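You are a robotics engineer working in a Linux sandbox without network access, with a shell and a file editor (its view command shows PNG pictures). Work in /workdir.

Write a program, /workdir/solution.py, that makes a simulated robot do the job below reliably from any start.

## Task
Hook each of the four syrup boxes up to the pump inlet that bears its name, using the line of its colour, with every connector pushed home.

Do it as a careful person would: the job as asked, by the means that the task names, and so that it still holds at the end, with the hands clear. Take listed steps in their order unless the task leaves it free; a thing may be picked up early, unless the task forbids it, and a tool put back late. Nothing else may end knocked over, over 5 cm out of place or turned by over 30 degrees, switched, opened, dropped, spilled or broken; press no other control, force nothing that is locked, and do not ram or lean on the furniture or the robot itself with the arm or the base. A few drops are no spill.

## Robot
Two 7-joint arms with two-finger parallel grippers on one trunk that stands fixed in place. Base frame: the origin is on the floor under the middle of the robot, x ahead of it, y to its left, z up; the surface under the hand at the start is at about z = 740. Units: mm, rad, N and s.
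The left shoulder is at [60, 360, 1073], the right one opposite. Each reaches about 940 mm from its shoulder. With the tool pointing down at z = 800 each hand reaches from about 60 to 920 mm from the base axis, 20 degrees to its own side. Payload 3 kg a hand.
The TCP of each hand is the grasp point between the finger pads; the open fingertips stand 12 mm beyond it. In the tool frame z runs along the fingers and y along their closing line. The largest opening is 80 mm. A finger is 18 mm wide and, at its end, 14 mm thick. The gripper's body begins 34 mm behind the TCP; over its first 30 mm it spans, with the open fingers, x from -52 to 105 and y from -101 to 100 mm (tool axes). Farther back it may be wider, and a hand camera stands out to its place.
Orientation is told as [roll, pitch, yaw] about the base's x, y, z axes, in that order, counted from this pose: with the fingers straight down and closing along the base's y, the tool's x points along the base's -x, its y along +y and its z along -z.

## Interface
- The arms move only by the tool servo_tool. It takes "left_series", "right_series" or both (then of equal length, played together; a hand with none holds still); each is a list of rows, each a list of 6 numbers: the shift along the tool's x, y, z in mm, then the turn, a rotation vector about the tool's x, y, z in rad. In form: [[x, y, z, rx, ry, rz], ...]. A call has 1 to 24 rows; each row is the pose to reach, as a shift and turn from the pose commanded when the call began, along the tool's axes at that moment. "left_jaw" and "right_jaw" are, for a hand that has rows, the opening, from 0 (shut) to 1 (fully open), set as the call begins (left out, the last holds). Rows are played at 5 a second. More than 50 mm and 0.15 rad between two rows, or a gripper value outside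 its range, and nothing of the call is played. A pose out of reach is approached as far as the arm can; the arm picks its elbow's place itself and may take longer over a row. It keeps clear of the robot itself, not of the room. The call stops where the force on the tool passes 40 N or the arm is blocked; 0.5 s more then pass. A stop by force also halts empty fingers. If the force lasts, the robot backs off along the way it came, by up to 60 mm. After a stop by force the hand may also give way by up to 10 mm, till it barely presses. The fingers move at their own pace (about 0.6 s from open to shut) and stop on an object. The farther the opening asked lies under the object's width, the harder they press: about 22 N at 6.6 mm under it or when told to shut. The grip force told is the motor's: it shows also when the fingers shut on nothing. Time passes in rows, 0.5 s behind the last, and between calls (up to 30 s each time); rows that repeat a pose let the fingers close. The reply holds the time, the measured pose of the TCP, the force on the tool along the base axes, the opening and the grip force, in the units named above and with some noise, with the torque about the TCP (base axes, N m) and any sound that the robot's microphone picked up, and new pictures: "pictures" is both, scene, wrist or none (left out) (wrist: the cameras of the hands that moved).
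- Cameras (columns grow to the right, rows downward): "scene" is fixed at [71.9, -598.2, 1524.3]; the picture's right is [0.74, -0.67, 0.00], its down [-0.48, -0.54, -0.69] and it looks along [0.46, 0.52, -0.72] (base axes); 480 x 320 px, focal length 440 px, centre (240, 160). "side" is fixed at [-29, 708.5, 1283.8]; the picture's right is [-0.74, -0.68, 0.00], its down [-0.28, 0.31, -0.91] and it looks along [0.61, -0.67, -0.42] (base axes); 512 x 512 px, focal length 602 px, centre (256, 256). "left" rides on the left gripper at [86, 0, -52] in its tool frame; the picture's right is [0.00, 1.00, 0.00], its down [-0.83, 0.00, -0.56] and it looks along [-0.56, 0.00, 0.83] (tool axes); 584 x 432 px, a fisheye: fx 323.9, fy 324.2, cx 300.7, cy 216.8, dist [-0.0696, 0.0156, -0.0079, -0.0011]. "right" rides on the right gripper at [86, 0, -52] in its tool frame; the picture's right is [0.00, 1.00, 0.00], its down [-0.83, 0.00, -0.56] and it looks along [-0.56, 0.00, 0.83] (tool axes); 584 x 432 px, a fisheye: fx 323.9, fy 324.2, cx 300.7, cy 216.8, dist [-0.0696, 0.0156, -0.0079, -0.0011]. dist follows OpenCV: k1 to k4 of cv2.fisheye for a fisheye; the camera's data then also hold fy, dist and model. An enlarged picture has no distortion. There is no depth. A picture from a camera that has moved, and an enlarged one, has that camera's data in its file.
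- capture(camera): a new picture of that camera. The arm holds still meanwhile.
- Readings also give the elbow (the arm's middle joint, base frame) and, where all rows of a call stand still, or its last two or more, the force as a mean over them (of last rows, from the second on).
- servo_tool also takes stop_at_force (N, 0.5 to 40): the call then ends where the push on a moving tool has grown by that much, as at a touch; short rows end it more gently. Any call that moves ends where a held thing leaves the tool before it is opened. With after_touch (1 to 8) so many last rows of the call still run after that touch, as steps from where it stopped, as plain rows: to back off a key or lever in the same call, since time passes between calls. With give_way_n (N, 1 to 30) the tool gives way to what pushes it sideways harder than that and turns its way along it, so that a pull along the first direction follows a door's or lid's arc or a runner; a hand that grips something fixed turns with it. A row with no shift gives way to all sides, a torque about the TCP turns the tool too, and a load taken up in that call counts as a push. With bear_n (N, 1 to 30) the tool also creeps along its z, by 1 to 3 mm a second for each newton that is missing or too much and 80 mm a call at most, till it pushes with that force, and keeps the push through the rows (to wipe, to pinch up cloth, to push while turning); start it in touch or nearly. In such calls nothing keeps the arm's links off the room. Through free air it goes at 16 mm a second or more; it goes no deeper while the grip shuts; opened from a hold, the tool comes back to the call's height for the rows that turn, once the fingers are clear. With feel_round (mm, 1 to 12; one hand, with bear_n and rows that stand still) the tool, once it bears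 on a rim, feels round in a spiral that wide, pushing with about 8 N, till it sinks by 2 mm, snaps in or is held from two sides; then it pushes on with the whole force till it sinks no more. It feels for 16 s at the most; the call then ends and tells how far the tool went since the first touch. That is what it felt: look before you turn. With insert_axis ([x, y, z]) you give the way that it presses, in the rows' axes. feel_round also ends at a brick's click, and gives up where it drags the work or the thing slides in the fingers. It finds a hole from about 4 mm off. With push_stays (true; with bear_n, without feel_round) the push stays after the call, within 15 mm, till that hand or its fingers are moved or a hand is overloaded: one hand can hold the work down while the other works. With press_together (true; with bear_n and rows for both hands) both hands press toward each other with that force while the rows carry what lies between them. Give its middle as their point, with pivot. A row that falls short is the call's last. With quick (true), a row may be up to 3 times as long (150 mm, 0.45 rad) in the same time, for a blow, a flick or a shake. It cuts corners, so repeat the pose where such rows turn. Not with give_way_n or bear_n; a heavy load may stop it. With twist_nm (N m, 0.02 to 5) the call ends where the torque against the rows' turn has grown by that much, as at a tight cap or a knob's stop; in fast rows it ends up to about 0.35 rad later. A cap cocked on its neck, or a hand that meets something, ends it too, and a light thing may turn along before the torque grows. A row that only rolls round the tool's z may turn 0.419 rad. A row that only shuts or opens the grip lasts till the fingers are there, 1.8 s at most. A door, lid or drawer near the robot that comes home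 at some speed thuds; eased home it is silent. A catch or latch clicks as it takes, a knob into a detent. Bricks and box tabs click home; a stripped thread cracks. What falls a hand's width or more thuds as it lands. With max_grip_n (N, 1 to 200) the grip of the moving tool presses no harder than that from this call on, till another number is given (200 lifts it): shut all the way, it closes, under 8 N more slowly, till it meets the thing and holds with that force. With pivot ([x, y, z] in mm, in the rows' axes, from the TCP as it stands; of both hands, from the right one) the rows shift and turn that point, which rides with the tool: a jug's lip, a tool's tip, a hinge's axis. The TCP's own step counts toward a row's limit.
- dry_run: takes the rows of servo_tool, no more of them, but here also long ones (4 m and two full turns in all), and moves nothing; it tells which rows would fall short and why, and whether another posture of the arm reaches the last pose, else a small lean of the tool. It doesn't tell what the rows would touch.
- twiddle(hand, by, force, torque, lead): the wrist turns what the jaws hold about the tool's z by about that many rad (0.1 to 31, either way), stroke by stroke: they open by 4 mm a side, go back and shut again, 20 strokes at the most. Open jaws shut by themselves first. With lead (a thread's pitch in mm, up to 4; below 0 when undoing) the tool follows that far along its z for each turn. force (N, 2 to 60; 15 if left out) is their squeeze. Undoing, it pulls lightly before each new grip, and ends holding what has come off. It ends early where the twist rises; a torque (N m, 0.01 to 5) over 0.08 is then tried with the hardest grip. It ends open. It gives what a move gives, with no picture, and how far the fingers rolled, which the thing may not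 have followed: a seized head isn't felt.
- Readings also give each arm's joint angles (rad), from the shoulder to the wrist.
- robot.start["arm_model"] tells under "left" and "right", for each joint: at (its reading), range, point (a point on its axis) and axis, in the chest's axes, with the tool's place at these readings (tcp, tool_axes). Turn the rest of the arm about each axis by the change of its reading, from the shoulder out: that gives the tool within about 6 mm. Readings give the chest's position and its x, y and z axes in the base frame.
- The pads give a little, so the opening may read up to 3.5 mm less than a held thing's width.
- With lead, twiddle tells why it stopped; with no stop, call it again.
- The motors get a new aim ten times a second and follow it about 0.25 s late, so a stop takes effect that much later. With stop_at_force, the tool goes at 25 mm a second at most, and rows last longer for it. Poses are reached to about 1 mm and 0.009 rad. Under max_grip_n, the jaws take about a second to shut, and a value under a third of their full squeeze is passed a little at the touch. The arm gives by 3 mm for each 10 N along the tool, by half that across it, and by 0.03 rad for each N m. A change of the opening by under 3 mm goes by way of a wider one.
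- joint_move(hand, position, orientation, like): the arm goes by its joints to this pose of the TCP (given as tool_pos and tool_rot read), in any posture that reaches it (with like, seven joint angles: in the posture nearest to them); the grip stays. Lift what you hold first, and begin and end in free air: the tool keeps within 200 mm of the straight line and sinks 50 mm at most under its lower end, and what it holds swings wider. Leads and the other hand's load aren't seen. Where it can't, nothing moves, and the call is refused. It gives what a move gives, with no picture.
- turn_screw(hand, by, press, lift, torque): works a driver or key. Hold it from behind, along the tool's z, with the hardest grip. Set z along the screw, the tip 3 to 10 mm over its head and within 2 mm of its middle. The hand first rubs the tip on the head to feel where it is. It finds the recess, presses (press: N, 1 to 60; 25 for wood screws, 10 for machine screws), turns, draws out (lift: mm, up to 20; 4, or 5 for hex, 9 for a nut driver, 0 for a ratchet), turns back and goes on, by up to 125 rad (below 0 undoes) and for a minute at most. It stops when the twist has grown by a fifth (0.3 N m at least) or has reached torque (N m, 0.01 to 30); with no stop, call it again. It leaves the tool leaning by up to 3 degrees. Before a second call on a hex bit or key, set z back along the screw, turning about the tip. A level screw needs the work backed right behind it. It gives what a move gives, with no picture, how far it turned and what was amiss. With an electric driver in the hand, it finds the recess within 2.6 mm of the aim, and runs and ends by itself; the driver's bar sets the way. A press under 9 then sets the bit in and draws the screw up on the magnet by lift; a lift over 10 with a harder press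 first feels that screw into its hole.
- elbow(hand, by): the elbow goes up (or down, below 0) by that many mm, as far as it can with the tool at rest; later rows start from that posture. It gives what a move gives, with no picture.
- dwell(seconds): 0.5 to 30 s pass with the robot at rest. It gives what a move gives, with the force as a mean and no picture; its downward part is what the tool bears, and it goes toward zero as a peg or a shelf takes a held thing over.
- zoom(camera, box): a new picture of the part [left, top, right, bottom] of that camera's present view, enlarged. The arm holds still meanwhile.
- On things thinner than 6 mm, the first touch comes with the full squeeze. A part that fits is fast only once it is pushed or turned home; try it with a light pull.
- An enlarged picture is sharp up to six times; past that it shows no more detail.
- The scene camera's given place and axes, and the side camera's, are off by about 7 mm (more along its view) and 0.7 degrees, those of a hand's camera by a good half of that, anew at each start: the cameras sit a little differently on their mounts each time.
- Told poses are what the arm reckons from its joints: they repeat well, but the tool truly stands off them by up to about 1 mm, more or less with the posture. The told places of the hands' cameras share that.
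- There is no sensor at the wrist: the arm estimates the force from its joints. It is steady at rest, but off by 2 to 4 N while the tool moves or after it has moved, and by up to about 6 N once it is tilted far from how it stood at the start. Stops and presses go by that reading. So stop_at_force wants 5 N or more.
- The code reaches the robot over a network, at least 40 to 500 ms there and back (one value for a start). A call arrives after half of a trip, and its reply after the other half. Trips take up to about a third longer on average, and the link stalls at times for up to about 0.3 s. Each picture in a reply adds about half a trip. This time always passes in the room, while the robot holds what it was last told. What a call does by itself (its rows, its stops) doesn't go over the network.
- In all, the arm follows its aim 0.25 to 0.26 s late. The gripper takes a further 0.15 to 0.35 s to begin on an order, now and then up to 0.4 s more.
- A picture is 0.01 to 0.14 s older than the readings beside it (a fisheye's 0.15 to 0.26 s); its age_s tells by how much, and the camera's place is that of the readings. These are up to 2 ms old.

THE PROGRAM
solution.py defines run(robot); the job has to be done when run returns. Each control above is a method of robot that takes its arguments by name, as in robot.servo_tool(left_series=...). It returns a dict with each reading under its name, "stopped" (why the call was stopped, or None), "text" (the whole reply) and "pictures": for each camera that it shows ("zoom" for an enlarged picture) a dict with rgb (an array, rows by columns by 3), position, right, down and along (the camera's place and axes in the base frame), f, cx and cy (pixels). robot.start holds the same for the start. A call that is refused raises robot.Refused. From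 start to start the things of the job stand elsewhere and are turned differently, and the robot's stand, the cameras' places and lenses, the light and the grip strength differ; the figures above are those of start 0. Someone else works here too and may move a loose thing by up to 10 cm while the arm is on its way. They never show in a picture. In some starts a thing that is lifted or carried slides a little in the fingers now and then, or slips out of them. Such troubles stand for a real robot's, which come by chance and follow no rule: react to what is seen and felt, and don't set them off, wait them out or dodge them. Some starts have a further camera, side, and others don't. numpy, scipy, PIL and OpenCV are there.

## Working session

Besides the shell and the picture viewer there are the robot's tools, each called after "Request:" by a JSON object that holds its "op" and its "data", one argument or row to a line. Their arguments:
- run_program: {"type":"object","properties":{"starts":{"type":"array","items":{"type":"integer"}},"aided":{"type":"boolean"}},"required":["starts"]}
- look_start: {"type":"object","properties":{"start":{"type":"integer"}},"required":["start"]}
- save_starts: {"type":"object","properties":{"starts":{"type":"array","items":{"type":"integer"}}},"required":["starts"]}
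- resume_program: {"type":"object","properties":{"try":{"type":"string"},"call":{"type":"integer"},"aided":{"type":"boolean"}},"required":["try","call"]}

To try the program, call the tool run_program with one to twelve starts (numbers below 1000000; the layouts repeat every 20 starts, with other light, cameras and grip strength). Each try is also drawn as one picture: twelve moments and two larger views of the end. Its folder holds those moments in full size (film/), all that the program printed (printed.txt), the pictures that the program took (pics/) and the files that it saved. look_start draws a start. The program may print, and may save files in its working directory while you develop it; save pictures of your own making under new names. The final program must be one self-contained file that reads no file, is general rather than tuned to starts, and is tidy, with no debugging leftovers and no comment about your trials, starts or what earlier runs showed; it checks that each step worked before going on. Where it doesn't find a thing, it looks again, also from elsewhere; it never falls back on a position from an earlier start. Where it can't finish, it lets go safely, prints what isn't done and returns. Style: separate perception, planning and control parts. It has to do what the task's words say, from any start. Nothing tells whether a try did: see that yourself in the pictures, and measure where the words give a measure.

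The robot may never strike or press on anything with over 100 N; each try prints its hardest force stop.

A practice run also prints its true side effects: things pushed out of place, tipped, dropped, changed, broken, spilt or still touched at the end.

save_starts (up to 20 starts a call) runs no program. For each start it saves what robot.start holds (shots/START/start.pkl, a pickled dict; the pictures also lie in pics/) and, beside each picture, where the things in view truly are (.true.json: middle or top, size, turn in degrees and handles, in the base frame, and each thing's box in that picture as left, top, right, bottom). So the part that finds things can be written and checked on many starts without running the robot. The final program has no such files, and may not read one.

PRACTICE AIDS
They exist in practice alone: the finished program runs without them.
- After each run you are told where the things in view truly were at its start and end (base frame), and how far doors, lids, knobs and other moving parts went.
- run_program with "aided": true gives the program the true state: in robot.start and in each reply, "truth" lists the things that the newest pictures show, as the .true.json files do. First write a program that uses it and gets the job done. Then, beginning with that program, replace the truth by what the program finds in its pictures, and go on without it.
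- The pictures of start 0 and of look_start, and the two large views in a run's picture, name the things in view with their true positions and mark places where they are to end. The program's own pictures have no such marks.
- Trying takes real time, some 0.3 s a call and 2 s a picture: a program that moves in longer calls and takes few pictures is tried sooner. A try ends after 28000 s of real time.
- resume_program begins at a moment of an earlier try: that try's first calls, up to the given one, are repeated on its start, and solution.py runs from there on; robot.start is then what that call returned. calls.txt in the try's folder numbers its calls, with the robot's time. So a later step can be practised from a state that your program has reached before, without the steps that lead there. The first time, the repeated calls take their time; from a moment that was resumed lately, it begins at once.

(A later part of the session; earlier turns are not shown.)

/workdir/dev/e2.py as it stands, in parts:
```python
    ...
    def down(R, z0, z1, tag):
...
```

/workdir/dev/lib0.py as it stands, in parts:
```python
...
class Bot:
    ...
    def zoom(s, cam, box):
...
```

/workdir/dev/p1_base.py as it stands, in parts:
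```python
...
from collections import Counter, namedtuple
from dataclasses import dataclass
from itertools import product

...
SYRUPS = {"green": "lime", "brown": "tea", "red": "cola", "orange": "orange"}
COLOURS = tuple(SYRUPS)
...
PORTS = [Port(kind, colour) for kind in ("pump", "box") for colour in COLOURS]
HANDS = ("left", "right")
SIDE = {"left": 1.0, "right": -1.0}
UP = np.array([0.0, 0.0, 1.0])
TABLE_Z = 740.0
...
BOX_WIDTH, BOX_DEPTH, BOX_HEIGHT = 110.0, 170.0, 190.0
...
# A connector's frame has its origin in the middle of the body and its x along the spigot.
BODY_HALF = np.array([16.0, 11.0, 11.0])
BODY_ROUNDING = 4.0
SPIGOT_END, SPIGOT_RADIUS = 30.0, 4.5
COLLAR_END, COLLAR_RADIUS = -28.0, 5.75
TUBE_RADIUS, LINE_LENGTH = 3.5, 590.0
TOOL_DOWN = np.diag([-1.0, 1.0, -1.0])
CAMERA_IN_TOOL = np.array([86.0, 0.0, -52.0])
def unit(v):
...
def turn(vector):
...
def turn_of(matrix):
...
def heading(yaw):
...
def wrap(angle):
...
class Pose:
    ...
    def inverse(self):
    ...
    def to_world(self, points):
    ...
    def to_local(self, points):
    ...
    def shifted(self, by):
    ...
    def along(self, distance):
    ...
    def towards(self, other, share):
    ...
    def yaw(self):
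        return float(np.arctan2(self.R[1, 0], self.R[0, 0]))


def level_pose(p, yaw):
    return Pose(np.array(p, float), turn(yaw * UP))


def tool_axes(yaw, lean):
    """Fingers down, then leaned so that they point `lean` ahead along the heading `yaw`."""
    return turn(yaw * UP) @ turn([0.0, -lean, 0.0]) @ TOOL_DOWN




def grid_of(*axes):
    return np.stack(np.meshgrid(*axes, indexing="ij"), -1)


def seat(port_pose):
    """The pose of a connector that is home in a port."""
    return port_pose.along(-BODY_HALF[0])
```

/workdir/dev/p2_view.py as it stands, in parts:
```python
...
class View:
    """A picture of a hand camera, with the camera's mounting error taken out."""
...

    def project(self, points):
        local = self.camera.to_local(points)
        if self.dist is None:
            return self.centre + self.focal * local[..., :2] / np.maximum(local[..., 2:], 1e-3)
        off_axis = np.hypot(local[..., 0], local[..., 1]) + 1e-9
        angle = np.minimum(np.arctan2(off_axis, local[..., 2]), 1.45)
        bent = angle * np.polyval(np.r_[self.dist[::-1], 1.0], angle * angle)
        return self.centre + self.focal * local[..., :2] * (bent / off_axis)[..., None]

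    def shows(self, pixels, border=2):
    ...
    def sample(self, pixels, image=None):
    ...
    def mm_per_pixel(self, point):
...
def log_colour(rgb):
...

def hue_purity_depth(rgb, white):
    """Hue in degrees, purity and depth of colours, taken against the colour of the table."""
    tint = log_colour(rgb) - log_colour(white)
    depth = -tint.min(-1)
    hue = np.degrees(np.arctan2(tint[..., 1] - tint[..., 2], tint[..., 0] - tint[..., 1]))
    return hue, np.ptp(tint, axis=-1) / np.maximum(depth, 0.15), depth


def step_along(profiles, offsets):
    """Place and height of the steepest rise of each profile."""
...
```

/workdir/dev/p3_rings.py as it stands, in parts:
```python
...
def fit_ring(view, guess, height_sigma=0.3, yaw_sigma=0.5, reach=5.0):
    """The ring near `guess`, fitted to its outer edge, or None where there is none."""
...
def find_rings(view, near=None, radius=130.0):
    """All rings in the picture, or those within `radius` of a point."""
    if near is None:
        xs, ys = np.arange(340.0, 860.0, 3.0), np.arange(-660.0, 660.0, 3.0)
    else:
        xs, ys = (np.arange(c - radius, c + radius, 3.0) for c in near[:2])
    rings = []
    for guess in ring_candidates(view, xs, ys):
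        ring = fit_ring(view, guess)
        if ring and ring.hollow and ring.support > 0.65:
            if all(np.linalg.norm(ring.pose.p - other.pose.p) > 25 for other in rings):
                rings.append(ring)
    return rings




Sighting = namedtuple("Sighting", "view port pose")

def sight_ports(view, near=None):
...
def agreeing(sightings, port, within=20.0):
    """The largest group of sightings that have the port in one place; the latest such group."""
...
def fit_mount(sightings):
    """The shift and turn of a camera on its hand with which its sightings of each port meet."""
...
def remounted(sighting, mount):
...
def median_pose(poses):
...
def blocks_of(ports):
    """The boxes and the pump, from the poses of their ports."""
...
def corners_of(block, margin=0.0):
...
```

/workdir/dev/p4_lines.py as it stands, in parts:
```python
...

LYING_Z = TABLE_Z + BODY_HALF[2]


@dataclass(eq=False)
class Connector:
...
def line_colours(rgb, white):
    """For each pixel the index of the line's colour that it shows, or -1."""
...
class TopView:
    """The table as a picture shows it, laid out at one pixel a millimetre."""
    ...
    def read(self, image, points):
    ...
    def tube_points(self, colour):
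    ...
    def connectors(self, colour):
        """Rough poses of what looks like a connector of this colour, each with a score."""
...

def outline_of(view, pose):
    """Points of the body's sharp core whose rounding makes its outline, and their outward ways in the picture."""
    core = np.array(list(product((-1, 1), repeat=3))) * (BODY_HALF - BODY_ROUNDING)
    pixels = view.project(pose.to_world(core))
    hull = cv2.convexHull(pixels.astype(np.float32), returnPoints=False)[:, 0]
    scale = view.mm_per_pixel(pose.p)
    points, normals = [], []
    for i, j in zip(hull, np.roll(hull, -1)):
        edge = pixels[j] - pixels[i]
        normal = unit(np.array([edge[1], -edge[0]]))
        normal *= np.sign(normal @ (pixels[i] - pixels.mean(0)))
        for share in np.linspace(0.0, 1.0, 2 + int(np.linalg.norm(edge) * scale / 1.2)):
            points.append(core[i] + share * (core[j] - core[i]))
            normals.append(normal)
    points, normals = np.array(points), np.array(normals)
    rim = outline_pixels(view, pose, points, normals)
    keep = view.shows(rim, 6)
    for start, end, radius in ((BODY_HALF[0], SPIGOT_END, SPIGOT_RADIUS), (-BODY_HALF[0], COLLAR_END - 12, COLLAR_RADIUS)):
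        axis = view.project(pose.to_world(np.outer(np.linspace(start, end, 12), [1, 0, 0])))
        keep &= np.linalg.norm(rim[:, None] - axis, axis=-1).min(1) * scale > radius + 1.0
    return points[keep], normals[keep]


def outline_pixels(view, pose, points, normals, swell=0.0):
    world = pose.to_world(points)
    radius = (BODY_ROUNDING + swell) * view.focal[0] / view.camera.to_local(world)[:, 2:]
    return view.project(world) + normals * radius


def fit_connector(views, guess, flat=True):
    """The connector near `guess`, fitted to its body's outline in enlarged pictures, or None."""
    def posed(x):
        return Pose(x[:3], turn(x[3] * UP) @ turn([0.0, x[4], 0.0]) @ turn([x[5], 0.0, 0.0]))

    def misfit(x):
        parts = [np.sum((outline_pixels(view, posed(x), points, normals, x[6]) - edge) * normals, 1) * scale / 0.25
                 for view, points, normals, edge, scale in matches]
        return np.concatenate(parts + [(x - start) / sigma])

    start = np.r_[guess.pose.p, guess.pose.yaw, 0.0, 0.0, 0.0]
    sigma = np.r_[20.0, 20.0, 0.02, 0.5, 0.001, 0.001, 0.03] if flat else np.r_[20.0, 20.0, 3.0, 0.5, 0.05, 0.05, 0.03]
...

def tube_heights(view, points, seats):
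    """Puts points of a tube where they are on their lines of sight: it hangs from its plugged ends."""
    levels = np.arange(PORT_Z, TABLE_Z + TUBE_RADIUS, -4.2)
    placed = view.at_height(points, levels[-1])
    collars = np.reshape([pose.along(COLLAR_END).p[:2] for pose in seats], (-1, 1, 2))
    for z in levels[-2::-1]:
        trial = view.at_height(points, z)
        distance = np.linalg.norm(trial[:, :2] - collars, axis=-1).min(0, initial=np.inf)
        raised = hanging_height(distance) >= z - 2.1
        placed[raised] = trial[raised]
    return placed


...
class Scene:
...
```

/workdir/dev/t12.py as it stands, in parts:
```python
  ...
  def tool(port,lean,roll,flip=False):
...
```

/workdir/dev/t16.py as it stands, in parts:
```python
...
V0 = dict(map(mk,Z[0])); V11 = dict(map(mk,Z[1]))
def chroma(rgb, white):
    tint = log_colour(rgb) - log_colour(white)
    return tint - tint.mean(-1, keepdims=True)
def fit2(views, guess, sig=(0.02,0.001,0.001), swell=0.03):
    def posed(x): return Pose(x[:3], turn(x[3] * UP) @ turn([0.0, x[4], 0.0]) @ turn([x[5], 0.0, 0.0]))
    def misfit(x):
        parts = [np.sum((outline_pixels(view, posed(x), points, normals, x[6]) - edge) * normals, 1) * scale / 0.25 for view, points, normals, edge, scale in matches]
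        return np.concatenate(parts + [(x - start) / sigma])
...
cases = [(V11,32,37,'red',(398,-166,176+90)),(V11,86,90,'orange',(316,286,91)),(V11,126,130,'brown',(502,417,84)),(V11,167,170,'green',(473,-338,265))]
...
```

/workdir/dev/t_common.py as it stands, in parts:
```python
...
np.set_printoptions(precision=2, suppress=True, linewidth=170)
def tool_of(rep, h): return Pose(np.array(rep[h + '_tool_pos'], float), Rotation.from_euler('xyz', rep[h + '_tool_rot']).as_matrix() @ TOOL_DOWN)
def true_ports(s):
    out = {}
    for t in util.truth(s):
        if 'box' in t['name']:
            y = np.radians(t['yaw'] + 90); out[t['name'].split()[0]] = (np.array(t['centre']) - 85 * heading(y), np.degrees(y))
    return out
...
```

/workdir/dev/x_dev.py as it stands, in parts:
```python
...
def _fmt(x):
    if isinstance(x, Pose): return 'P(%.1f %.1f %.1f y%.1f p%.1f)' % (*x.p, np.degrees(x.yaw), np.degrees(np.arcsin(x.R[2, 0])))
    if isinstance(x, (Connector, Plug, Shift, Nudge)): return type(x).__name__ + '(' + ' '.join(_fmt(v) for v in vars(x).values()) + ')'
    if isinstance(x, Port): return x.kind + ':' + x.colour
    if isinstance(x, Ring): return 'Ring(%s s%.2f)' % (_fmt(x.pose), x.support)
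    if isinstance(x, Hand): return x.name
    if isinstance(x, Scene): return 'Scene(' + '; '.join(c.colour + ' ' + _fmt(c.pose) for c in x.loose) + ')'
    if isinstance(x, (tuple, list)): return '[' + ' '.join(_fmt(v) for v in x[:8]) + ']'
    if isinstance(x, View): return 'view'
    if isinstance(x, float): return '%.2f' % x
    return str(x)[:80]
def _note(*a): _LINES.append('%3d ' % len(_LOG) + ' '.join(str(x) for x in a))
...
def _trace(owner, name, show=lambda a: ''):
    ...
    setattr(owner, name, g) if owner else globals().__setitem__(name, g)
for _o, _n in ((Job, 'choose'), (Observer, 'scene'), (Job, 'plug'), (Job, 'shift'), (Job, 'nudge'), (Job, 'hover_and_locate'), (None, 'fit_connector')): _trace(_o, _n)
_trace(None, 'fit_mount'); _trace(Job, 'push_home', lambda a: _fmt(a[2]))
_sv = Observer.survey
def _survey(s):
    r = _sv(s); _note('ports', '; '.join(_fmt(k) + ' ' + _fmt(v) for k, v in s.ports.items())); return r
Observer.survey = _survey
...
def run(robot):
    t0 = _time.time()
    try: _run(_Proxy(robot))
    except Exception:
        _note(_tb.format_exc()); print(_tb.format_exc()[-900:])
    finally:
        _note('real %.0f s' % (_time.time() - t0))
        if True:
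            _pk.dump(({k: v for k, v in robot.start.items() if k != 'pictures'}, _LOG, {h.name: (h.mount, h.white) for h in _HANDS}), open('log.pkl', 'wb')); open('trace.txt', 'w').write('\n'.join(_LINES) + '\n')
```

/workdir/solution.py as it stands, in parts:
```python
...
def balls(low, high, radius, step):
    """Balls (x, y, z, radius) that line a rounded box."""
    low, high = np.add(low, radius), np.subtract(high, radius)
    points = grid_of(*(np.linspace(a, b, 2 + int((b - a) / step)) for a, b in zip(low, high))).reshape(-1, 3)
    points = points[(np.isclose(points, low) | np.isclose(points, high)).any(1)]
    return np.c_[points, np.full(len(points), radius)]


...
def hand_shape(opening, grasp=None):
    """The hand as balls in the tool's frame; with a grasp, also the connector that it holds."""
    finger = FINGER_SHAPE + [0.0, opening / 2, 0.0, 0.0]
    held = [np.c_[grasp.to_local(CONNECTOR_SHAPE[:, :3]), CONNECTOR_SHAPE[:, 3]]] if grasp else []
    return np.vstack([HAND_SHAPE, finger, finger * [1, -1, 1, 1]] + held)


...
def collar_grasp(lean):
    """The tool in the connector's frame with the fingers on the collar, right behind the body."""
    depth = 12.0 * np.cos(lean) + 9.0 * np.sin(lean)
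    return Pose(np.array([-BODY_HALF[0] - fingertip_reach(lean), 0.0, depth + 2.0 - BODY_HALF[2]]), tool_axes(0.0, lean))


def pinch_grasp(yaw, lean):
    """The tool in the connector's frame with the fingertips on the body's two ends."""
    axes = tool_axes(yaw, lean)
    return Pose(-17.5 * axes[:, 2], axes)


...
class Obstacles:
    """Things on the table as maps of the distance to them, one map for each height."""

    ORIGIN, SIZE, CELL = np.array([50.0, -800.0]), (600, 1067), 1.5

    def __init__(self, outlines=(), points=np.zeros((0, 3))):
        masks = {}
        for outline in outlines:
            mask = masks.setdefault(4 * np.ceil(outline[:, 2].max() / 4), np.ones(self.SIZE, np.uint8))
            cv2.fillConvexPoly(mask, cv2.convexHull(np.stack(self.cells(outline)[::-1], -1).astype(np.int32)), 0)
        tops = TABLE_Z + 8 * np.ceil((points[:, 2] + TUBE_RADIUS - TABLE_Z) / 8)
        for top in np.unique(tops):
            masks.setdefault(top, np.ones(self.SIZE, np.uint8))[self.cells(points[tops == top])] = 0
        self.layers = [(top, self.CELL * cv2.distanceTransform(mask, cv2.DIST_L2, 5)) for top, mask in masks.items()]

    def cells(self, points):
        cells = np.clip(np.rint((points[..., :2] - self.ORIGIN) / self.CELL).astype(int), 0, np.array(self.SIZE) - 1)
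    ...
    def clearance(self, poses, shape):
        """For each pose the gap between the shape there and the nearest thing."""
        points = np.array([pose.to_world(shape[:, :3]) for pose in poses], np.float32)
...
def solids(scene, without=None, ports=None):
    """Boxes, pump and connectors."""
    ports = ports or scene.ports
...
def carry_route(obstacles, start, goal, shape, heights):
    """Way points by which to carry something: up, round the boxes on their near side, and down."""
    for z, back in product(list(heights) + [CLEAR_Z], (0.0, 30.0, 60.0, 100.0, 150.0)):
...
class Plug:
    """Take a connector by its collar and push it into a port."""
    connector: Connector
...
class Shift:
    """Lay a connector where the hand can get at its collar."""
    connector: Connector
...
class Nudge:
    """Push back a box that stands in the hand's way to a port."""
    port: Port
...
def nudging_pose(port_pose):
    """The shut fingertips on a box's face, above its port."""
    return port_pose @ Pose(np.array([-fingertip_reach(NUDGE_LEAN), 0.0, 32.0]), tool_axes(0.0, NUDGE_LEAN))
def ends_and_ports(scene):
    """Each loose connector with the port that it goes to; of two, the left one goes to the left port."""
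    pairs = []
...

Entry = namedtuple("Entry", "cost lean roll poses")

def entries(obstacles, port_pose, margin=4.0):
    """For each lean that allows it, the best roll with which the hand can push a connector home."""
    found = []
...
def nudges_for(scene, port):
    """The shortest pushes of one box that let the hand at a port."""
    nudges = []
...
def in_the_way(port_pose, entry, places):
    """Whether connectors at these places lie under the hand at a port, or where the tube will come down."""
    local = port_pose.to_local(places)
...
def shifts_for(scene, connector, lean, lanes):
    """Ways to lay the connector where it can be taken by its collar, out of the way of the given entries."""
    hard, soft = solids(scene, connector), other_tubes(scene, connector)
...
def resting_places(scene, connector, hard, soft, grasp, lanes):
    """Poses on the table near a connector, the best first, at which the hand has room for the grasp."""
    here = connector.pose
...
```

```bash
cd /workdir/dev; python3 - <<'EOF'
s=open('p1_base.py').read()
s=s.replace("BODY_HALF = np.array([16.0, 11.0, 11.0])\nBODY_ROUNDING = 4.0","BODY_HALF = np.array([15.8, 11.0, 11.0])\nBODY_ROUNDING = 5.0")
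s=s.replace('''TOOL_DOWN


''','''TOOL_DOWN
''',0)
s=s.replace("@ TOOL_DOWN\n\n\n\n\ndef grid_of","@ TOOL_DOWN\n\n\ndef grid_of")
s=s.replace('''        return float(np.arctan2(self.R[1, 0], self.R[0, 0]))
''','''        return float(np.arctan2(self.R[1, 0], self.R[0, 0]))

    @property
    def pitch(self):
        return float(np.arcsin(np.clip(self.R[2, 0], -1.0, 1.0)))
''')
s=s.replace('''def level_pose(p, yaw):
    return Pose(np.array(p, float), turn(yaw * UP))
''','''def level_pose(p, yaw):
    return Pose(np.array(p, float), turn(yaw * UP))


def tilted_pose(p, yaw, pitch, roll=0.0):
    return Pose(np.array(p, float), turn(yaw * UP) @ turn([0.0, -pitch, 0.0]) @ turn([roll, 0.0, 0.0]))


def at_height(pose, z):
    return pose.shifted((z - pose.p[2]) * UP)


def apart(one, other):
    """The distance between two poses as seen from above."""
    return float(np.linalg.norm((one.p - other.p)[:2]))
''')
s=s.replace('''def seat(port_pose):
    """The pose of a connector that is home in a port."""
    return port_pose.along(-BODY_HALF[0])
''','''def seat(port_pose, roll=0.0):
    """The pose of a connector that is home in a port."""
    return port_pose @ tilted_pose([-BODY_HALF[0], 0.0, 0.0], 0.0, 0.0, roll)


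''')
open('p1_base.py','w').write(s)

s=open('p3_rings.py').read()
s=s.replace("    return rings\n\n\n\n\nSighting","    return rings\n\n\nSighting")
open('p3_rings.py','w').write(s)

s=open('p4_lines.py').read()
a=s.index("def outline_of"); b=s.index("def tube_heights")
s=s[:a]+'''def outline_of(view, pose):
    """Points of the body's sharp core whose rounding makes its outline, and their outward ways in the picture."""
    core = np.array(list(product((-1, 1), repeat=3))) * (BODY_HALF - BODY_ROUNDING)
    pixels = view.project(pose.to_world(core))
    hull = cv2.convexHull(pixels.astype(np.float32), returnPoints=False)[:, 0]
    edges = pixels[np.roll(hull, -1)] - pixels[hull]
    outward = unit(edges[:, ::-1] * [1, -1])
    outward *= np.sign(np.sum(outward * (pixels[hull] - pixels.mean(0))))
    scale = view.mm_per_pixel(pose.p)
    points, normals = [], []
    for i, j, edge, normal, before in zip(hull, np.roll(hull, -1), edges, outward, np.roll(outward, 1, 0)):
        corner = np.linspace(0.0, 1.0, 2 + int(np.linalg.norm(normal - before) * BODY_ROUNDING))[1:-1]
        side = np.linspace(0.0, 1.0, 2 + int(np.linalg.norm(edge) * scale / 1.2))
        points += [core[i]] * len(corner) + [core[i] + share * (core[j] - core[i]) for share in side]
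        normals += [unit(before + share * (normal - before)) for share in corner] + [normal] * len(side)
    points, normals = np.array(points), np.array(normals)
    rim = outline_pixels(view, pose, points, normals)
    keep = view.shows(rim, 6)
    for start, end, radius in ((BODY_HALF[0], SPIGOT_END, SPIGOT_RADIUS), (-BODY_HALF[0], COLLAR_END - 12, COLLAR_RADIUS)):
        axis = view.project(pose.to_world(np.outer(np.linspace(start, end, 12), [1, 0, 0])))
        keep &= np.linalg.norm(rim[:, None] - axis, axis=-1).min(1) * scale > radius + 1.0
    return points[keep], normals[keep]


def outline_pixels(view, pose, points, normals):
    world = pose.to_world(points)
    return view.project(world) + normals * BODY_ROUNDING * view.focal[0] / view.camera.to_local(world)[:, 2:]


def body_pixels(view, pose):
    return view.sample(view.project(pose.to_world(grid_of(np.arange(-10.0, 11, 2), np.arange(-6.0, 7, 2), 5.0)))).reshape(-1, 3)


def outline_edges(view, pose, reach):
    """Where the body's colour ends near the outline that `pose` gives it, and how many points were tried."""
    points, normals = outline_of(view, pose)
    rim = outline_pixels(view, pose, points, normals)
    offsets = np.linspace(-reach, reach, 25) / view.mm_per_pixel(pose.p)
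    if len(points) < 20:
        return points[:0], normals[:0], rim[:0], 20
    own = unit(np.median(chroma(body_pixels(view, pose), view.white), 0) + 1e-9)
    colours = chroma(view.sample(rim[:, None] + offsets[:, None] * normals[:, None], view.smoothed), view.white)
    alike = colours @ own
    unlike = np.linalg.norm(colours - alike[..., None] * own, axis=-1)
    place, height = step_along(-np.clip((alike - 2.0 * np.maximum(unlike - 0.1, 0)) / 0.22, 0, 1), offsets)
    good = height > 0.3
    return points[good], normals[good], (rim + place[:, None] * normals)[good], len(points)


def fit_body(views, guess, sigma):
    """The pose of a connector's body from its outline in enlarged pictures, and the share of that which fits.

    `sigma` tells how far the height, the pitch and the roll may be from those of the guess.
    """
    def posed(x):
        return tilted_pose(x[:3], *x[3:])

    def misfit(x):
        parts = [np.sum((outline_pixels(view, posed(x), points, normals) - edge) * normals, 1) * view.mm_per_pixel(x[:3]) / 0.3
                 for view, (points, normals, edge, _) in zip(views, matches)]
        return np.concatenate(parts + [(x - start) / np.r_[20.0, 20.0, sigma[0], 0.5, sigma[1:]]])

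    x = start = np.r_[guess.p, guess.yaw, guess.pitch, np.arctan2(guess.R[2, 1], guess.R[2, 2])]
    for reach in (6.0, 4.0, 2.5, 1.5):
        matches = [outline_edges(view, posed(x), reach) for view in views]
        x = least_squares(misfit, x, loss="cauchy", f_scale=reach, x_scale=[1, 1, 1, 0.05, 0.05, 0.05], max_nfev=15).x
    return posed(x), np.sum(np.abs(misfit(x)[:-len(x)]) < 2.0) / sum(match[-1] for match in matches)


def shows_colour(view, pose, colour):
    return np.mean(line_colours(body_pixels(view, pose), view.white) == COLOURS.index(colour)) > 0.3


def find_again(view, connector, blocks):
    """The connector in a picture from nearly above it, or None where it isn't about where it was."""
    xs, ys = (centre + np.arange(-80.0, 81.0) for centre in connector.pose.p[:2])
    found = [(score, guess) for score, guess in TopView(view, xs, ys, blocks).connectors(connector.colour)
             if score > LEAST_SCORE and apart(guess.pose, connector.pose) < 25.0]
    if not found:
        return None
    guess = max(found, key=lambda entry: entry[0])[1]
    pose, support = fit_body([view], guess.pose, (0.02, 0.001, 0.3))
    return Connector(guess.colour, level_pose(pose.p, pose.yaw)) if support > 0.4 else None


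def exact_pose(above, close, rough):
    """How a connector lies, from a picture from above and a slanting one; it may be propped up on a tube."""
    pose, support = fit_body([above, close], rough, (2.0, 0.02, 0.05))
    if support > 0.7 and pose.p[2] < LYING_Z + 2.0:
        return fit_body([close], level_pose([*pose.p[:2], LYING_Z], pose.yaw), (0.02, 0.001, 0.001))[0]
    for rise, roll in product((2.0, 7.0, 13.0, 21.0), (0.0, 0.5, -0.5)):
        guess = tilted_pose(above.at_height(rough.p, LYING_Z + rise), rough.yaw, 0.0, roll)
        other, share = fit_body([above, close], guess, (5.0, 0.15, 0.4))
        if share > support + 0.02 and other.p[2] > LYING_Z - 2.0:
            pose, support = other, share
    return at_height(pose, max(pose.p[2], LYING_Z)) if support > 0.45 else rough


def gap_to_seat(view, port, port_pose, roll):
    """How far a port's connector stands out from its seat in a picture from above, or None without one."""
    fits = [fit_body([view], seat(port_pose, roll).along(-out), (0.3, 0.02, 0.3)) for out in (0.0, 5.0, 10.0)]
    pose, support = max(fits, key=lambda fit: fit[1])
    off = seat(port_pose).to_local(pose.p)
    return -off[0] if support > 0.4 and abs(off[1]) < 6.0 and shows_colour(view, pose, port.colour) else None


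'''+s[b:]
s=s.replace("LYING_Z = TABLE_Z + BODY_HALF[2]\n","LYING_Z = TABLE_Z + BODY_HALF[2]\nLEAST_SCORE = 1.1\n")
s=s.rstrip('\n')+'\n'
open('p4_lines.py','w').write(s)

s=open('p2_view.py').read()
s=s.replace('''    def project(self, points):''','''    @cached_property
    def smoothed(self):
        return cv2.GaussianBlur(self.rgb, (0, 0), 1.2)

    def project(self, points):''')
s=s.replace('''def hue_purity_depth''','''def chroma(rgb, white):
    """Colours without their brightness, taken against the colour of the table."""
    tint = log_colour(rgb) - log_colour(white)
    return tint - tint.mean(-1, keepdims=True)


def hue_purity_depth''')
open('p2_view.py','w').write(s)
s=open('p1_base.py').read()
s=s.replace("from itertools import product","from functools import cached_property\nfrom itertools import product")
open('p1_base.py','w').write(s)
EOF
cat > p5_plan.py <<'EOF'


# ======================================================================================
# Planning
# ======================================================================================

CLEAR_Z = TABLE_Z + BOX_HEIGHT + 55.0
LEANS = np.radians([23.0, 19.0, 27.0, 15.0, 31.0])
ROLLS = np.radians(np.arange(-40.0, 41.0, 5.0))
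NUDGE_LEAN = np.radians(42.0)
COLLAR_OPENING, PINCH_OPENING, TUBE_OPENING = 22.0, 45.0, 24.0
BACK = np.array([-1.0, 0.0, 0.0])
MOST_MOVES = 5


def balls(low, high, radius, step):
    """Balls (x, y, z, radius) that line a rounded box."""
    low, high = np.add(low, radius), np.subtract(high, radius)
    points = grid_of(*(np.linspace(a, b, 2 + int((b - a) / step)) for a, b in zip(low, high))).reshape(-1, 3)
    points = points[(np.isclose(points, low) | np.isclose(points, high)).any(1)]
    return np.c_[points, np.full(len(points), radius)]


HAND_SHAPE = np.vstack([
    balls((-19, -101, -100), (19, 101, -34), 10, 12),
    balls((-52, -17, -80), (-15, 17, -44), 4, 10),
    balls((70, -14, -80), (92, 14, -49), 3, 8),
    balls((19, -14, -95), (108, 14, -67), 4, 15),
    balls((-52, -52, -290), (52, 52, -100), 40, 30)])
FINGER_SHAPE = np.vstack([balls((-9, 0, -12), (9, 14, 12), 1.5, 6), balls((-10, 4, -34), (10, 30, -12), 4, 10)])
CONNECTOR_SHAPE = np.vstack([balls(-BODY_HALF, BODY_HALF, 4, 8), balls((COLLAR_END, -6, -6), (SPIGOT_END, 6, 6), 5.5, 6)])


def hand_shape(opening, grasp=None):
    """The hand as balls in the tool's frame; with a grasp, also the connector that it holds."""
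    finger = FINGER_SHAPE + [0.0, opening / 2, 0.0, 0.0]
    held = [np.c_[grasp.to_local(CONNECTOR_SHAPE[:, :3]), CONNECTOR_SHAPE[:, 3]]] if grasp else []
    return np.vstack([HAND_SHAPE, finger, finger * [1, -1, 1, 1]] + held)


def fingertip_reach(lean):
    return 9.0 * np.cos(lean) + 12.0 * np.sin(lean)


def lean_of(tool):
    return float(np.arccos(np.clip(-tool.R[2, 2], -1.0, 1.0)))


def facing(tool):
    """The heading in which a hand's camera looks."""
    return wrap(tool.yaw - np.pi)


def collar_grasp(lean):
    """The tool in the connector's frame with the fingers on the collar, right behind the body."""
    depth = 12.0 * np.cos(lean) + 9.0 * np.sin(lean)
    return Pose(np.array([-BODY_HALF[0] - fingertip_reach(lean), 0.0, depth + 2.0 - BODY_HALF[2]]), tool_axes(0.0, lean))


def pinch_grasp(yaw, lean):
    """The tool in the connector's frame with the fingertips on the body's two ends."""
    axes = tool_axes(yaw, lean)
    return Pose(-17.5 * axes[:, 2], axes)


def above_table(tool, shape, gap=1.5):
    """The pose, raised if need be so that the shape keeps off the table."""
    lowest = np.min(tool.to_world(shape[:, :3])[:, 2] - shape[:, 3])
    return tool.shifted(max(TABLE_Z + gap - lowest, 0.0) * UP)


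def as_taken(pose, lean):
    """The frame in which to take a connector by its collar: unrolled, and pitched as far as the hand can follow."""
    pitch = np.clip(pose.pitch, LEANS.min() - lean - 0.15, LEANS.max() - lean + 0.02)
    return tilted_pose(pose.along(-BODY_HALF[0]).p, pose.yaw, pitch).along(BODY_HALF[0])


def steps_along(start, path, step, turn_step):
    poses = []
    for a, b in zip([start] + path, path):
        count = np.ceil(max(np.linalg.norm(b.p - a.p) / step, np.linalg.norm(turn_of(a.R.T @ b.R)) / turn_step, 1e-3))
        poses += [a.towards(b, (k + 1) / count) for k in range(int(count))]
    return poses


class Obstacles:
    """Things on the table as maps of the distance to them, one map for each height."""

    ORIGIN, SIZE, CELL = np.array([50.0, -800.0]), (600, 1067), 1.5

    def __init__(self, outlines=(), points=np.zeros((0, 3))):
        masks = {}
        for outline in outlines:
            mask = masks.setdefault(4 * np.ceil(outline[:, 2].max() / 4), np.ones(self.SIZE, np.uint8))
            cv2.fillConvexPoly(mask, cv2.convexHull(np.stack(self.cells(outline)[::-1], -1).astype(np.int32)), 0)
        tops = TABLE_Z + 8 * np.ceil((points[:, 2] + TUBE_RADIUS - TABLE_Z) / 8)
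        for top in np.unique(tops):
            masks.setdefault(top, np.ones(self.SIZE, np.uint8))[self.cells(points[tops == top])] = 0
        self.layers = [(top, self.CELL * cv2.distanceTransform(mask, cv2.DIST_L2, 5)) for top, mask in masks.items()]

    def cells(self, points):
        cells = np.clip(np.rint((points[..., :2] - self.ORIGIN) / self.CELL).astype(int), 0, np.array(self.SIZE) - 1)
        return cells[..., 0], cells[..., 1]

    def clearance(self, poses, shape):
        """For each pose the gap between the shape there and the nearest thing."""
        points = np.array([pose.to_world(shape[:, :3]) for pose in poses], np.float32).reshape(len(poses), len(shape), 3)
        cells = self.cells(points)
        gaps = np.full(points.shape[:2], 500.0, np.float32)
        for top, distance in self.layers:
            gaps = np.minimum(gaps, np.hypot(distance[cells], np.maximum(points[..., 2] - top, 0)))
        return (gaps - shape[:, 3]).min(1)


def connector_outlines(pose):
    parts = ((-BODY_HALF, BODY_HALF), ((COLLAR_END, -6, -6), (SPIGOT_END, 6, 6)))
    return [pose.to_world(list(product(*zip(low, high)))) for low, high in parts]


def solids(scene, without=None):
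    """Boxes, pump and connectors."""
    poses = [c.pose for c in scene.loose if c is not without] + [seat(scene.ports[port]) for port in scene.plugged]
    return Obstacles([corners_of(block) for block in blocks_of(scene.ports)] + sum(map(connector_outlines, poses), []))


def other_tubes(scene, connector):
    return Obstacles(points=np.vstack([points for colour, points in scene.tubes.items() if colour != connector.colour]))


def carry_route(obstacles, start, goal, shape, heights):
    """Way points by which to carry something: up, round the boxes on their near side, and down."""
    for z, back in product(list(heights) + [CLEAR_Z], (0.0, 30.0, 60.0, 100.0, 150.0)):
        first, last = at_height(start, z), at_height(goal, z)
        path = [first, first.shifted(back * BACK), last.shifted(back * BACK), last] if back else [first, last]
        gaps = obstacles.clearance([first] + steps_along(first, path[1:], 10.0, 0.08), shape)
        if gaps.min() >= min(14.0, gaps[0] - 1.0, gaps[-1] - 1.0):
            break
    return path + [goal]


def viewing_pose(home, grasp):
    """Where the hand stops on its way in, to look at the port."""
    return home.along(-62.0).shifted(55.0 * home.R[:, 2]) @ grasp


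def nudging_pose(port_pose):
    """The shut fingertips on a box's face, above its port."""
    return port_pose @ Pose(np.array([-fingertip_reach(NUDGE_LEAN), 0.0, 32.0]), tool_axes(0.0, NUDGE_LEAN))


@dataclass
class Plug:
    """Take a connector by its collar and push it into a port."""
    port: Port
    connector: Connector
    grasp: Pose
    roll: float

    def way(self, scene):
        pick, home = self.connector.pose @ self.grasp, seat(scene.ports[self.port], self.roll)
        view_from = viewing_pose(home, self.grasp)
        return [pick, at_height(pick, view_from.p[2]), view_from, home @ self.grasp]


@dataclass
class Shift:
    """Lay a connector where the hand can get at its collar."""
    port: Port
    connector: Connector
    grasp: Pose
    goal: Pose

    def way(self, _scene):
        return [self.connector.pose @ self.grasp, self.goal @ self.grasp]


@dataclass
class Drag:
    """Draw a connector out of a corner by its tube."""
    port: Port
    connector: Connector
    pick: Pose
    goal: Pose

    def way(self, _scene):
        return [self.pick, self.goal]


@dataclass
class Nudge:
    """Push back a box that stands in the hand's way to a port."""
    port: Port
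    connector: Connector
    box: Port
    distance: float

    def way(self, scene):
        return [nudging_pose(scene.ports[self.box].along(depth)) for depth in (-15.0, self.distance)]


def ends_and_ports(scene):
    """Each loose connector with the port that it goes to; of two, the left one goes to the left port."""
    pairs = []
    for colour in COLOURS:
        ends = sorted((c for c in scene.loose if c.colour == colour), key=lambda c: c.pose.p[1])
        ports = sorted((p for p in PORTS if p.colour == colour and p not in scene.plugged), key=lambda p: scene.ports[p].p[1])
        if len(ends) == 1 and len(ports) == 2:
            ports = [ports[int(ends[0].pose.yaw > 0)]]
        pairs += zip(ends, ports)
    return pairs


Entry = namedtuple("Entry", "cost lean roll poses")


def entries(obstacles, port_pose, margin=4.0):
    """For each lean that allows it, the best roll with which the hand can push a connector home."""
    found = []
    for lean in LEANS:
        ways = [[seat(port_pose, roll).along(depth) @ collar_grasp(lean) for depth in (1.5, -20.0)] for roll in ROLLS]
        room = obstacles.clearance(sum(ways, []), HAND_SHAPE).reshape(-1, 2).min(1)
        costs = np.degrees(np.abs(ROLLS) + 0.8 * abs(lean - LEANS[0])) + 2.5 * np.maximum(11.0 - room, 0)
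        best = int(np.argmin(np.where(room >= margin, costs, np.inf)))
        if room[best] >= margin:
            found.append(Entry(costs[best], lean, ROLLS[best], ways[best]))
    return sorted(found, key=lambda entry: entry.cost)


def nudges_for(scene, connector, port):
    """The shortest pushes of one box that let the hand at a port."""
    nudges = []
    for box in (box for box in PORTS if box.kind == "box" and box != port):
        if apart(scene.ports[box], scene.ports[port]) < 280.0:
            for distance in (8.0, 16.0, 24.0, 32.0, 40.0):
                moved = replace(scene, ports={**scene.ports, box: scene.ports[box].along(distance)}, loose=[])
                if entries(solids(moved), scene.ports[port], 7.0):
                    nudges.append(Nudge(port, connector, box, distance))
                    break
    return sorted(nudges, key=lambda nudge: nudge.distance)


def in_the_way(port_pose, entry, places):
    """Whether connectors at these places lie under the hand at a port, or where the tube will come down."""
    local = port_pose.to_local(places)
    in_lane = (local[:, 0] > -290.0) & (np.abs(local[:, 1]) < 50.0 - 0.08 * local[:, 0])
    hand = np.vstack([np.c_[pose.to_world(HAND_SHAPE[:, :3]), HAND_SHAPE[:, 3]] for pose in entry.poses])
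    low = hand[hand[:, 2] - hand[:, 3] < LYING_Z + BODY_HALF[2] + 6.0]
    return in_lane | (np.linalg.norm(places[:, None, :2] - low[:, :2], axis=-1) < low[:, 3] + 36.0).any(1)


def plugs_for(scene, connector, port, tube_gap):
    hard, soft = solids(scene, connector), other_tubes(scene, connector)
    shape = hand_shape(COLLAR_OPENING)
    for entry in entries(hard, scene.ports[port]):
        grasp = collar_grasp(entry.lean)
        poses = [connector.pose.along(back) @ grasp for back in (0.0, -5.0)]
        if hard.clearance(poses, shape).min() >= 4.0 and soft.clearance(poses, shape).min() >= tube_gap:
            yield Plug(port, connector, grasp, entry.roll)


def shifts_for(scene, connector, port, lean, lanes):
    """Ways to lay the connector where it can be taken by its collar, out of the way of the given entries."""
    hard, soft = solids(scene, connector), other_tubes(scene, connector)
    here, shape = connector.pose, hand_shape(PINCH_OPENING)
    options = list(product((-np.pi / 2, np.pi / 2), np.radians([0, -10, 10, -20, 20]), np.radians([10, 20, 28, 33])))
    grasps = [pinch_grasp(side + skew, tilt) for side, skew, tilt in options]
    poses = [here @ grasp for grasp in grasps]
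    room = hard.clearance(poses, shape)
    costs = (np.degrees([abs(skew) + 0.2 * tilt + 0.3 * abs(wrap(here.yaw + side)) for side, skew, tilt in options])
             + 3.0 * np.maximum(12.0 - room, 0) + 3.0 * np.maximum(2.0 - soft.clearance(poses, shape), 0))
    usable = [k for k in np.argsort(costs) if room[k] >= 3.0][:3]
    goals = resting_places(scene, connector, collar_grasp(lean), lanes) if usable else []
    for k in usable:
        held = pinch_grasp(options[k][0], options[k][2])
        free = hard.clearance([goal @ held for goal in goals], shape) >= 5.0
        if free.any():
            yield Shift(port, connector, grasps[k], goals[int(np.argmax(free))])


def drags_for(scene, connector, port):
    """Places where the connector's tube lies free, the best first, each with a pull away from the boxes."""
    hard, soft = solids(scene), other_tubes(scene, connector)
    shape, tube = hand_shape(TUBE_OPENING), scene.tubes[connector.colour]
    tail = connector.pose.along(COLLAR_END - 30.0).p
    ranked = []
    for point in tube[::25]:
        near = tube[np.linalg.norm(tube - point, axis=1) < 16.0, :2]
        distance = np.linalg.norm(point - tail)
        if len(near) < 100 or distance > 200.0 or point[2] > LYING_Z:
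            continue
        spread, ways = np.linalg.eigh(np.cov(near.T))
        way = ways[:, 1] * np.sign(ways[0, 1] + 1e-9)
        pick = Pose(np.r_[near.mean(0), TABLE_Z + 13.5], tool_axes(np.arctan2(way[1], way[0]), 0.0))
        pull = 90.0 * unit(unit((pick.p - connector.pose.p) * [1, 1, 0]) + 1.2 * BACK)
        goal = Pose(np.r_[np.clip((pick.p + pull)[:2], *scene.area), pick.p[2] + 3.0], pick.R)
        room = hard.clearance([pick, goal], shape).min()
        if spread[1] > 6.0 * spread[0] and room >= 6.0 and apart(pick, goal) > 30.0:
            crowded = np.maximum(4.0 - soft.clearance([pick], shape)[0], 0)
            ranked.append((distance + 4.0 * max(20.0 - room, 0) + 20.0 * crowded, Drag(port, connector, pick, goal)))
    return [drag for _, drag in sorted(ranked, key=lambda entry: entry[0])[:9:3]]


def resting_places(scene, connector, grasp, lanes):
    """Poses on the table near a connector, the best first, at which the hand has room for the grasp."""
    hard, soft = solids(scene, connector), other_tubes(scene, connector)
    here, shape = connector.pose, hand_shape(COLLAR_OPENING)
    offsets = np.arange(-196.0, 197.0, 14.0)
    places = grid_of(here.p[0] + offsets, here.p[1] + offsets, LYING_Z).reshape(-1, 3)
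    places = places[((places[:, :2] > scene.area[0]) & (places[:, :2] < scene.area[1])).all(1)]
    ends = [(seat(scene.ports[p]).p, 0.8 * LINE_LENGTH) for p in scene.plugged if p.colour == connector.colour]
    ends += [(c.pose.p, LINE_LENGTH + 20.0) for c in scene.loose if c.colour == connector.colour and c is not connector]
    for end, length in ends:
        places = places[np.linalg.norm(places - end, axis=1) < max(length, np.linalg.norm(here.p - end))]
    local = here.to_local(places)
    distances = np.linalg.norm(local, axis=1)
    common = distances + 0.7 * np.maximum(-local[:, 0], 0)
    for port, entry in lanes.items():
        common += 250.0 * in_the_way(scene.ports[port], entry, places)
    ranked = []
    for swing in np.radians([0.0, -20.0, 20.0]) + np.clip(np.clip(here.yaw, -1.9, 1.9) - here.yaw, -1.0, 1.0):
        goals = [level_pose(place, here.yaw + swing) for place in places]
        tools = [goal @ grasp for goal in goals]
        room = np.minimum(hard.clearance(tools, shape), hard.clearance(goals, CONNECTOR_SHAPE))
        costs = (common + 1.2 * abs(np.degrees(swing)) + 5.0 * np.maximum(22.0 - room, 0)
                 + 8.0 * np.maximum(12.0 - soft.clearance(tools, shape), 0)
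                 + 8.0 * np.maximum(6.0 - soft.clearance(goals, CONNECTOR_SHAPE), 0))
        ranked += [(cost, goal) for cost, goal, fits in zip(costs, goals, (room >= 8.0) & (distances > 15.0)) if fits]
    return [goal for _, goal in sorted(ranked, key=lambda entry: entry[0])[:60]]


class Planner:
    """Proposes what to do next, and remembers what has failed.

    The pump's ends go before the boxes' ends, as hardly a connector lies where their tubes come
    down. Ports at which the hand has to roll go before their neighbours. A connector is shifted only
    where it can't be taken as it lies, or where it is in the way.
    """

    def __init__(self):
        self.failed, self.moves = [], Counter()

    def note(self, action, worked):
        self.moves[action.port] += not isinstance(action, Plug)
        if not worked:
            self.failed.append(action)

    def failures(self, kind, connector):
        """How often an action of this kind has failed on the connector as it lies now."""
        return sum(isinstance(action, kind) and action.connector.colour == connector.colour
                   and apart(action.connector.pose, connector.pose) < 12.0 for action in self.failed)

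    def actions(self, scene):
        fixed = solids(replace(scene, loose=[]))
        ends, best = {}, {}
        for connector, port in ends_and_ports(scene):
            options = entries(fixed, scene.ports[port])
            if options:
                ends[port], best[port] = connector, options[0]
            elif self.moves[port] < MOST_MOVES:
                yield from nudges_for(scene, connector, port)
        rank = {port: (port.kind == "box", -round(abs(np.degrees(best[port].roll)) / 20)) for port in ends}
        for failures, level in product(((0, 1), (2, 3)), sorted(set(rank.values()))):
            for count in failures:
                yield from self.stage_actions(scene, ends, best, rank, level, count)

    def stage_actions(self, scene, ends, best, rank, level, count):
        """Actions for the ports of one rank, of the kinds that have failed `count` times."""
        def due(kind, port):
            return self.failures(kind, ends[port]) == count and (kind is Plug or self.moves[port] < MOST_MOVES)

        hindering = {port: [other for other in ends if other != port
                            and in_the_way(scene.ports[port], best[port], ends[other].pose.p[None])[0]]
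                     for port in ends if rank[port] == level}
        stage = sorted(hindering, key=lambda port: (len(hindering[port]), -ends[port].pose.p[0]))
        for port in stage:
            if due(Plug, port) and not hindering[port]:
                yield from plugs_for(scene, ends[port], port, 1.0)
        for port in stage:
            for moved in (moved for moved in hindering[port] or [port] if due(Shift, moved)):
                lanes = {other: best[other] for other in ends if other != moved and (other == port or rank[other] < rank[moved])}
                yield from shifts_for(scene, ends[moved], moved, best[moved].lean, lanes)
        for tube_gap, port in product((1.0, -np.inf), stage):
            if due(Plug, port):
                yield from plugs_for(scene, ends[port], port, tube_gap)
        for port in stage:
            for moved in (moved for moved in [port] + hindering[port] if due(Drag, moved)):
                yield from drags_for(scene, ends[moved], moved)
EOF
sed -i 's/^from dataclasses import dataclass$/from dataclasses import dataclass, replace/' p1_base.py
cat > p6_control.py <<'EOF'


# ======================================================================================
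# Control
# ======================================================================================

MOST_ACTIONS = 40


class Setback(Exception):
    """A step didn't work; the job looks again and plans anew."""


class Hand:
    """One arm with its gripper and its camera."""

    ELBOW_UP = [0.0, -0.55, 0.0, 2.4, 0.0, 1.35, 0.0]

    def __init__(self, robot, name, readings):
        self.robot, self.name, self.readings = robot, name, readings
        self.first_picture, self.first_pose = robot.start["pictures"][name], self.pose
        self.mount, self.white = np.zeros(6), None
        self.sounds = ""

    @property
    def pose(self):
        turned = Rotation.from_euler("xyz", self.readings[f"{self.name}_tool_rot"]).as_matrix()
        return Pose(np.array(self.readings[f"{self.name}_tool_pos"], float), turned @ TOOL_DOWN)

    @property
    def width(self):
        return self.readings[f"{self.name}_grip_width"]

    def is_at(self, pose, distance, angle):
        off = pose.inverse() @ self.pose
        return np.linalg.norm(off.p) < distance and np.linalg.norm(turn_of(off.R)) < angle

    def rows_to(self, poses):
        base = self.pose.inverse()
        return [np.r_[step.p, turn_of(step.R)].tolist() for step in (base @ pose for pose in poses)]

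    def play(self, rows, opening=None, **options):
        if opening is not None:
            options[f"{self.name}_jaw"] = opening / 80.0
        reply = self.robot.servo_tool(**{f"{self.name}_series": rows}, **options)
        self.readings.update(reply)
        self.sounds += f" {reply.get('heard') or ''}"
        return reply

    def reaches(self, path):
        return "fall short" not in self.robot.dry_run(**{f"{self.name}_series": self.rows_to(path)})["text"]

    def follow(self, path, step=40.0, guard=None, opening=None, rest=0):
        """Goes along a path; a touch of `guard` newtons, or not getting there, is a setback."""
        poses = steps_along(self.pose, path, step, 0.11)
        options = {"stop_at_force": guard} if guard else {}
        while poses:
            rows, reached, poses = self.rows_to(poses[:20]), poses[:20][-1], poses[20:]
            reply = self.play(rows + ([] if poses else rows[-1:] * rest), opening, **options)
            if reply["stopped"]:
                raise Setback(f"the {self.name} hand was {reply['stopped'].split(';')[0]}")
            if not self.is_at(reached, 15.0, 0.1):
                raise Setback(f"the {self.name} hand fell short")
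            poses = steps_along(self.pose, poses[:1], 1.2 * step, 0.14) + poses[1:]

    def settle(self, pose, guard=12.0):
        """Goes to a pose close by and takes out what it is off by."""
        for _ in range(3):
            self.follow([pose], step=8.0, guard=guard)
            if self.is_at(pose, 0.8, 0.01):
                break

    def creep(self, shift, step, limit=None):
        """Moves by a small shift, slowly, till the push grows by `limit`."""
        count = int(np.clip(np.ceil(np.linalg.norm(shift) / step), 1, 24))
        rows = [np.r_[self.pose.R.T @ shift * (k + 1) / count, 0, 0, 0].tolist() for k in range(count)]
        self.play(rows, **({"stop_at_force": limit} if limit else {}))

    def feel_in(self, axis):
        """Presses what it holds along an axis, and feels round for the hole if it meets a rim."""
        self.play([[0.0] * 6] * 3, bear_n=13.0, feel_round=8.0, insert_axis=(self.pose.R.T @ axis).tolist())

    def grip(self, opening):
        self.play([[0.0] * 6] * 3, opening)
        return self.width

    def rise(self, z=CLEAR_Z):
        """Goes straight up, as far as it can."""
        for _ in range(3):
            if self.pose.p[2] < z - 15.0:
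                with suppress(Setback):
                    self.follow([at_height(self.pose, z)])

    def look(self):
        return View(self.robot.capture(camera=self.name)["pictures"][self.name], self.pose, self.mount, self.white)

    def look_closely(self, point, radius):
        lens = View(self.first_picture, self.first_pose, self.mount)
        spot = self.first_pose.to_world(self.pose.to_local(point))
        size = np.array(lens.rgb.shape[1::-1])
        half = np.clip(radius / lens.mm_per_pixel(spot), 45.0, 140.0)
        centre = np.clip(lens.project(spot), half, size - half)
        box = [int(edge) for edge in np.r_[centre - half, centre + half]]
        return View(self.robot.zoom(camera=self.name, box=box)["pictures"]["zoom"], self.pose, self.mount, self.white)

    def go_looking(self, pose):
        """Goes, open, toward a pose above everything on the table; a picture is of use from wherever it gets to."""
        with suppress(Setback):
            self.follow([pose], opening=80.0, rest=3)

    def go_elbow_up(self, pose):
        """Goes to a pose high above the table, in the posture that leaves its joints the most play."""
        if not self.is_at(pose, 5.0, 0.03):
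            self.rise(CLEAR_Z + 75.0)
            with suppress(self.robot.Refused):
                turned = Rotation.from_matrix(pose.R @ TOOL_DOWN).as_euler("xyz")
                self.readings.update(self.robot.joint_move(hand=self.name, position=pose.p.tolist(),
                                                           orientation=turned.tolist(), like=self.ELBOW_UP))
            self.go_looking(pose)


def camera_at(place, yaw, lean):
    """The pose of the tool that puts its camera at a place."""
    axes = tool_axes(yaw, lean)
    return Pose(np.asarray(place, float) - axes @ CAMERA_IN_TOOL, axes)


class Observer:
    """Keeps up with what is where, from the hands' cameras."""

    SURVEY = [((330, 290, 1190), 0, -8), ((300, 400, 1030), -45, 12), ((270, 150, 1000), 0, 22), ((300, 0, 1030), 45, 12)]
    FURTHER = [((330, 480, 1020), 10, 18), ((250, 330, 1010), 0, 22), ((400, 280, 1030), 35, 12), ((380, 20, 1020), 0, 15)]
    LOOKOUTS = [(-275, 300, 1190), (-130, 200, 1190), (-200, 430, 1190), (-40, 320, 1170)]

    def __init__(self, hands):
        self.hands = hands
        self.ports, self.plugged, self.area = {}, {}, None
        self.confirmed, self.doubted = [], []

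    def tour(self, hand, stops):
        sightings = []
        for place, yaw, lean in stops:
            side = SIDE[hand.name]
            hand.go_looking(camera_at(np.multiply(place, [1, side, 1]), side * np.radians(yaw), np.radians(lean)))
            view = hand.look()
            if hand.white is None:
                table = view.project(grid_of(np.arange(350.0, 470, 5), np.arange(-250.0, 250, 5) + view.camera.p[1], TABLE_Z))
                hand.white = view.white = np.median(view.sample(table).reshape(-1, 3), 0)
            sightings += sight_ports(view)
        self.stand_by(hand)
        return sightings

    @staticmethod
    def stand_by(hand):
        hand.go_elbow_up(camera_at([400.0, 380.0 * SIDE[hand.name], 1190.0], 0.0, 0.0))

    def survey(self):
        """Finds the ports, and from them how each camera sits on its hand."""
        sightings = []
        self.stand_by(self.hands[1])
        for hand in self.hands:
            seen = self.tour(hand, self.SURVEY)
            hand.mount = fit_mount(seen)
            sightings += [remounted(sighting, hand.mount) for sighting in seen]
        for stop, hand in product(self.FURTHER, self.hands):
            if min(len(agreeing(sightings, port)) for port in PORTS) < 2:
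                sightings += self.tour(hand, [stop])
        groups = {port: agreeing(sightings, port) for port in PORTS}
        self.ports = {port: median_pose([s.pose for s in group]) for port, group in groups.items() if group}

    @property
    def pump(self):
        return blocks_of(self.ports)[-1].face.p

    def park(self, hand, lookout=LOOKOUTS[0]):
        place = np.multiply(lookout, [1, SIDE[hand.name], 1]) + self.pump * [1, 1, 0]
        hand.go_elbow_up(camera_at(place, 0.0, np.radians(-8.0)))

    def nearest_hand(self, point):
        return self.hands[int(point[1] < self.pump[1])]

    def check_boxes(self, views):
        """Finds anew each box whose ring is no longer where it was."""
        for port in (port for port in PORTS if port.kind == "box"):
            hand = self.nearest_hand(self.ports[port].p)
            ring = fit_ring(views[hand], self.ports[port])
            if not (ring and ring.support > 0.4 and apart(ring.pose, self.ports[port]) < 5.0):
                self.find_box(hand, port)
                self.park(hand)

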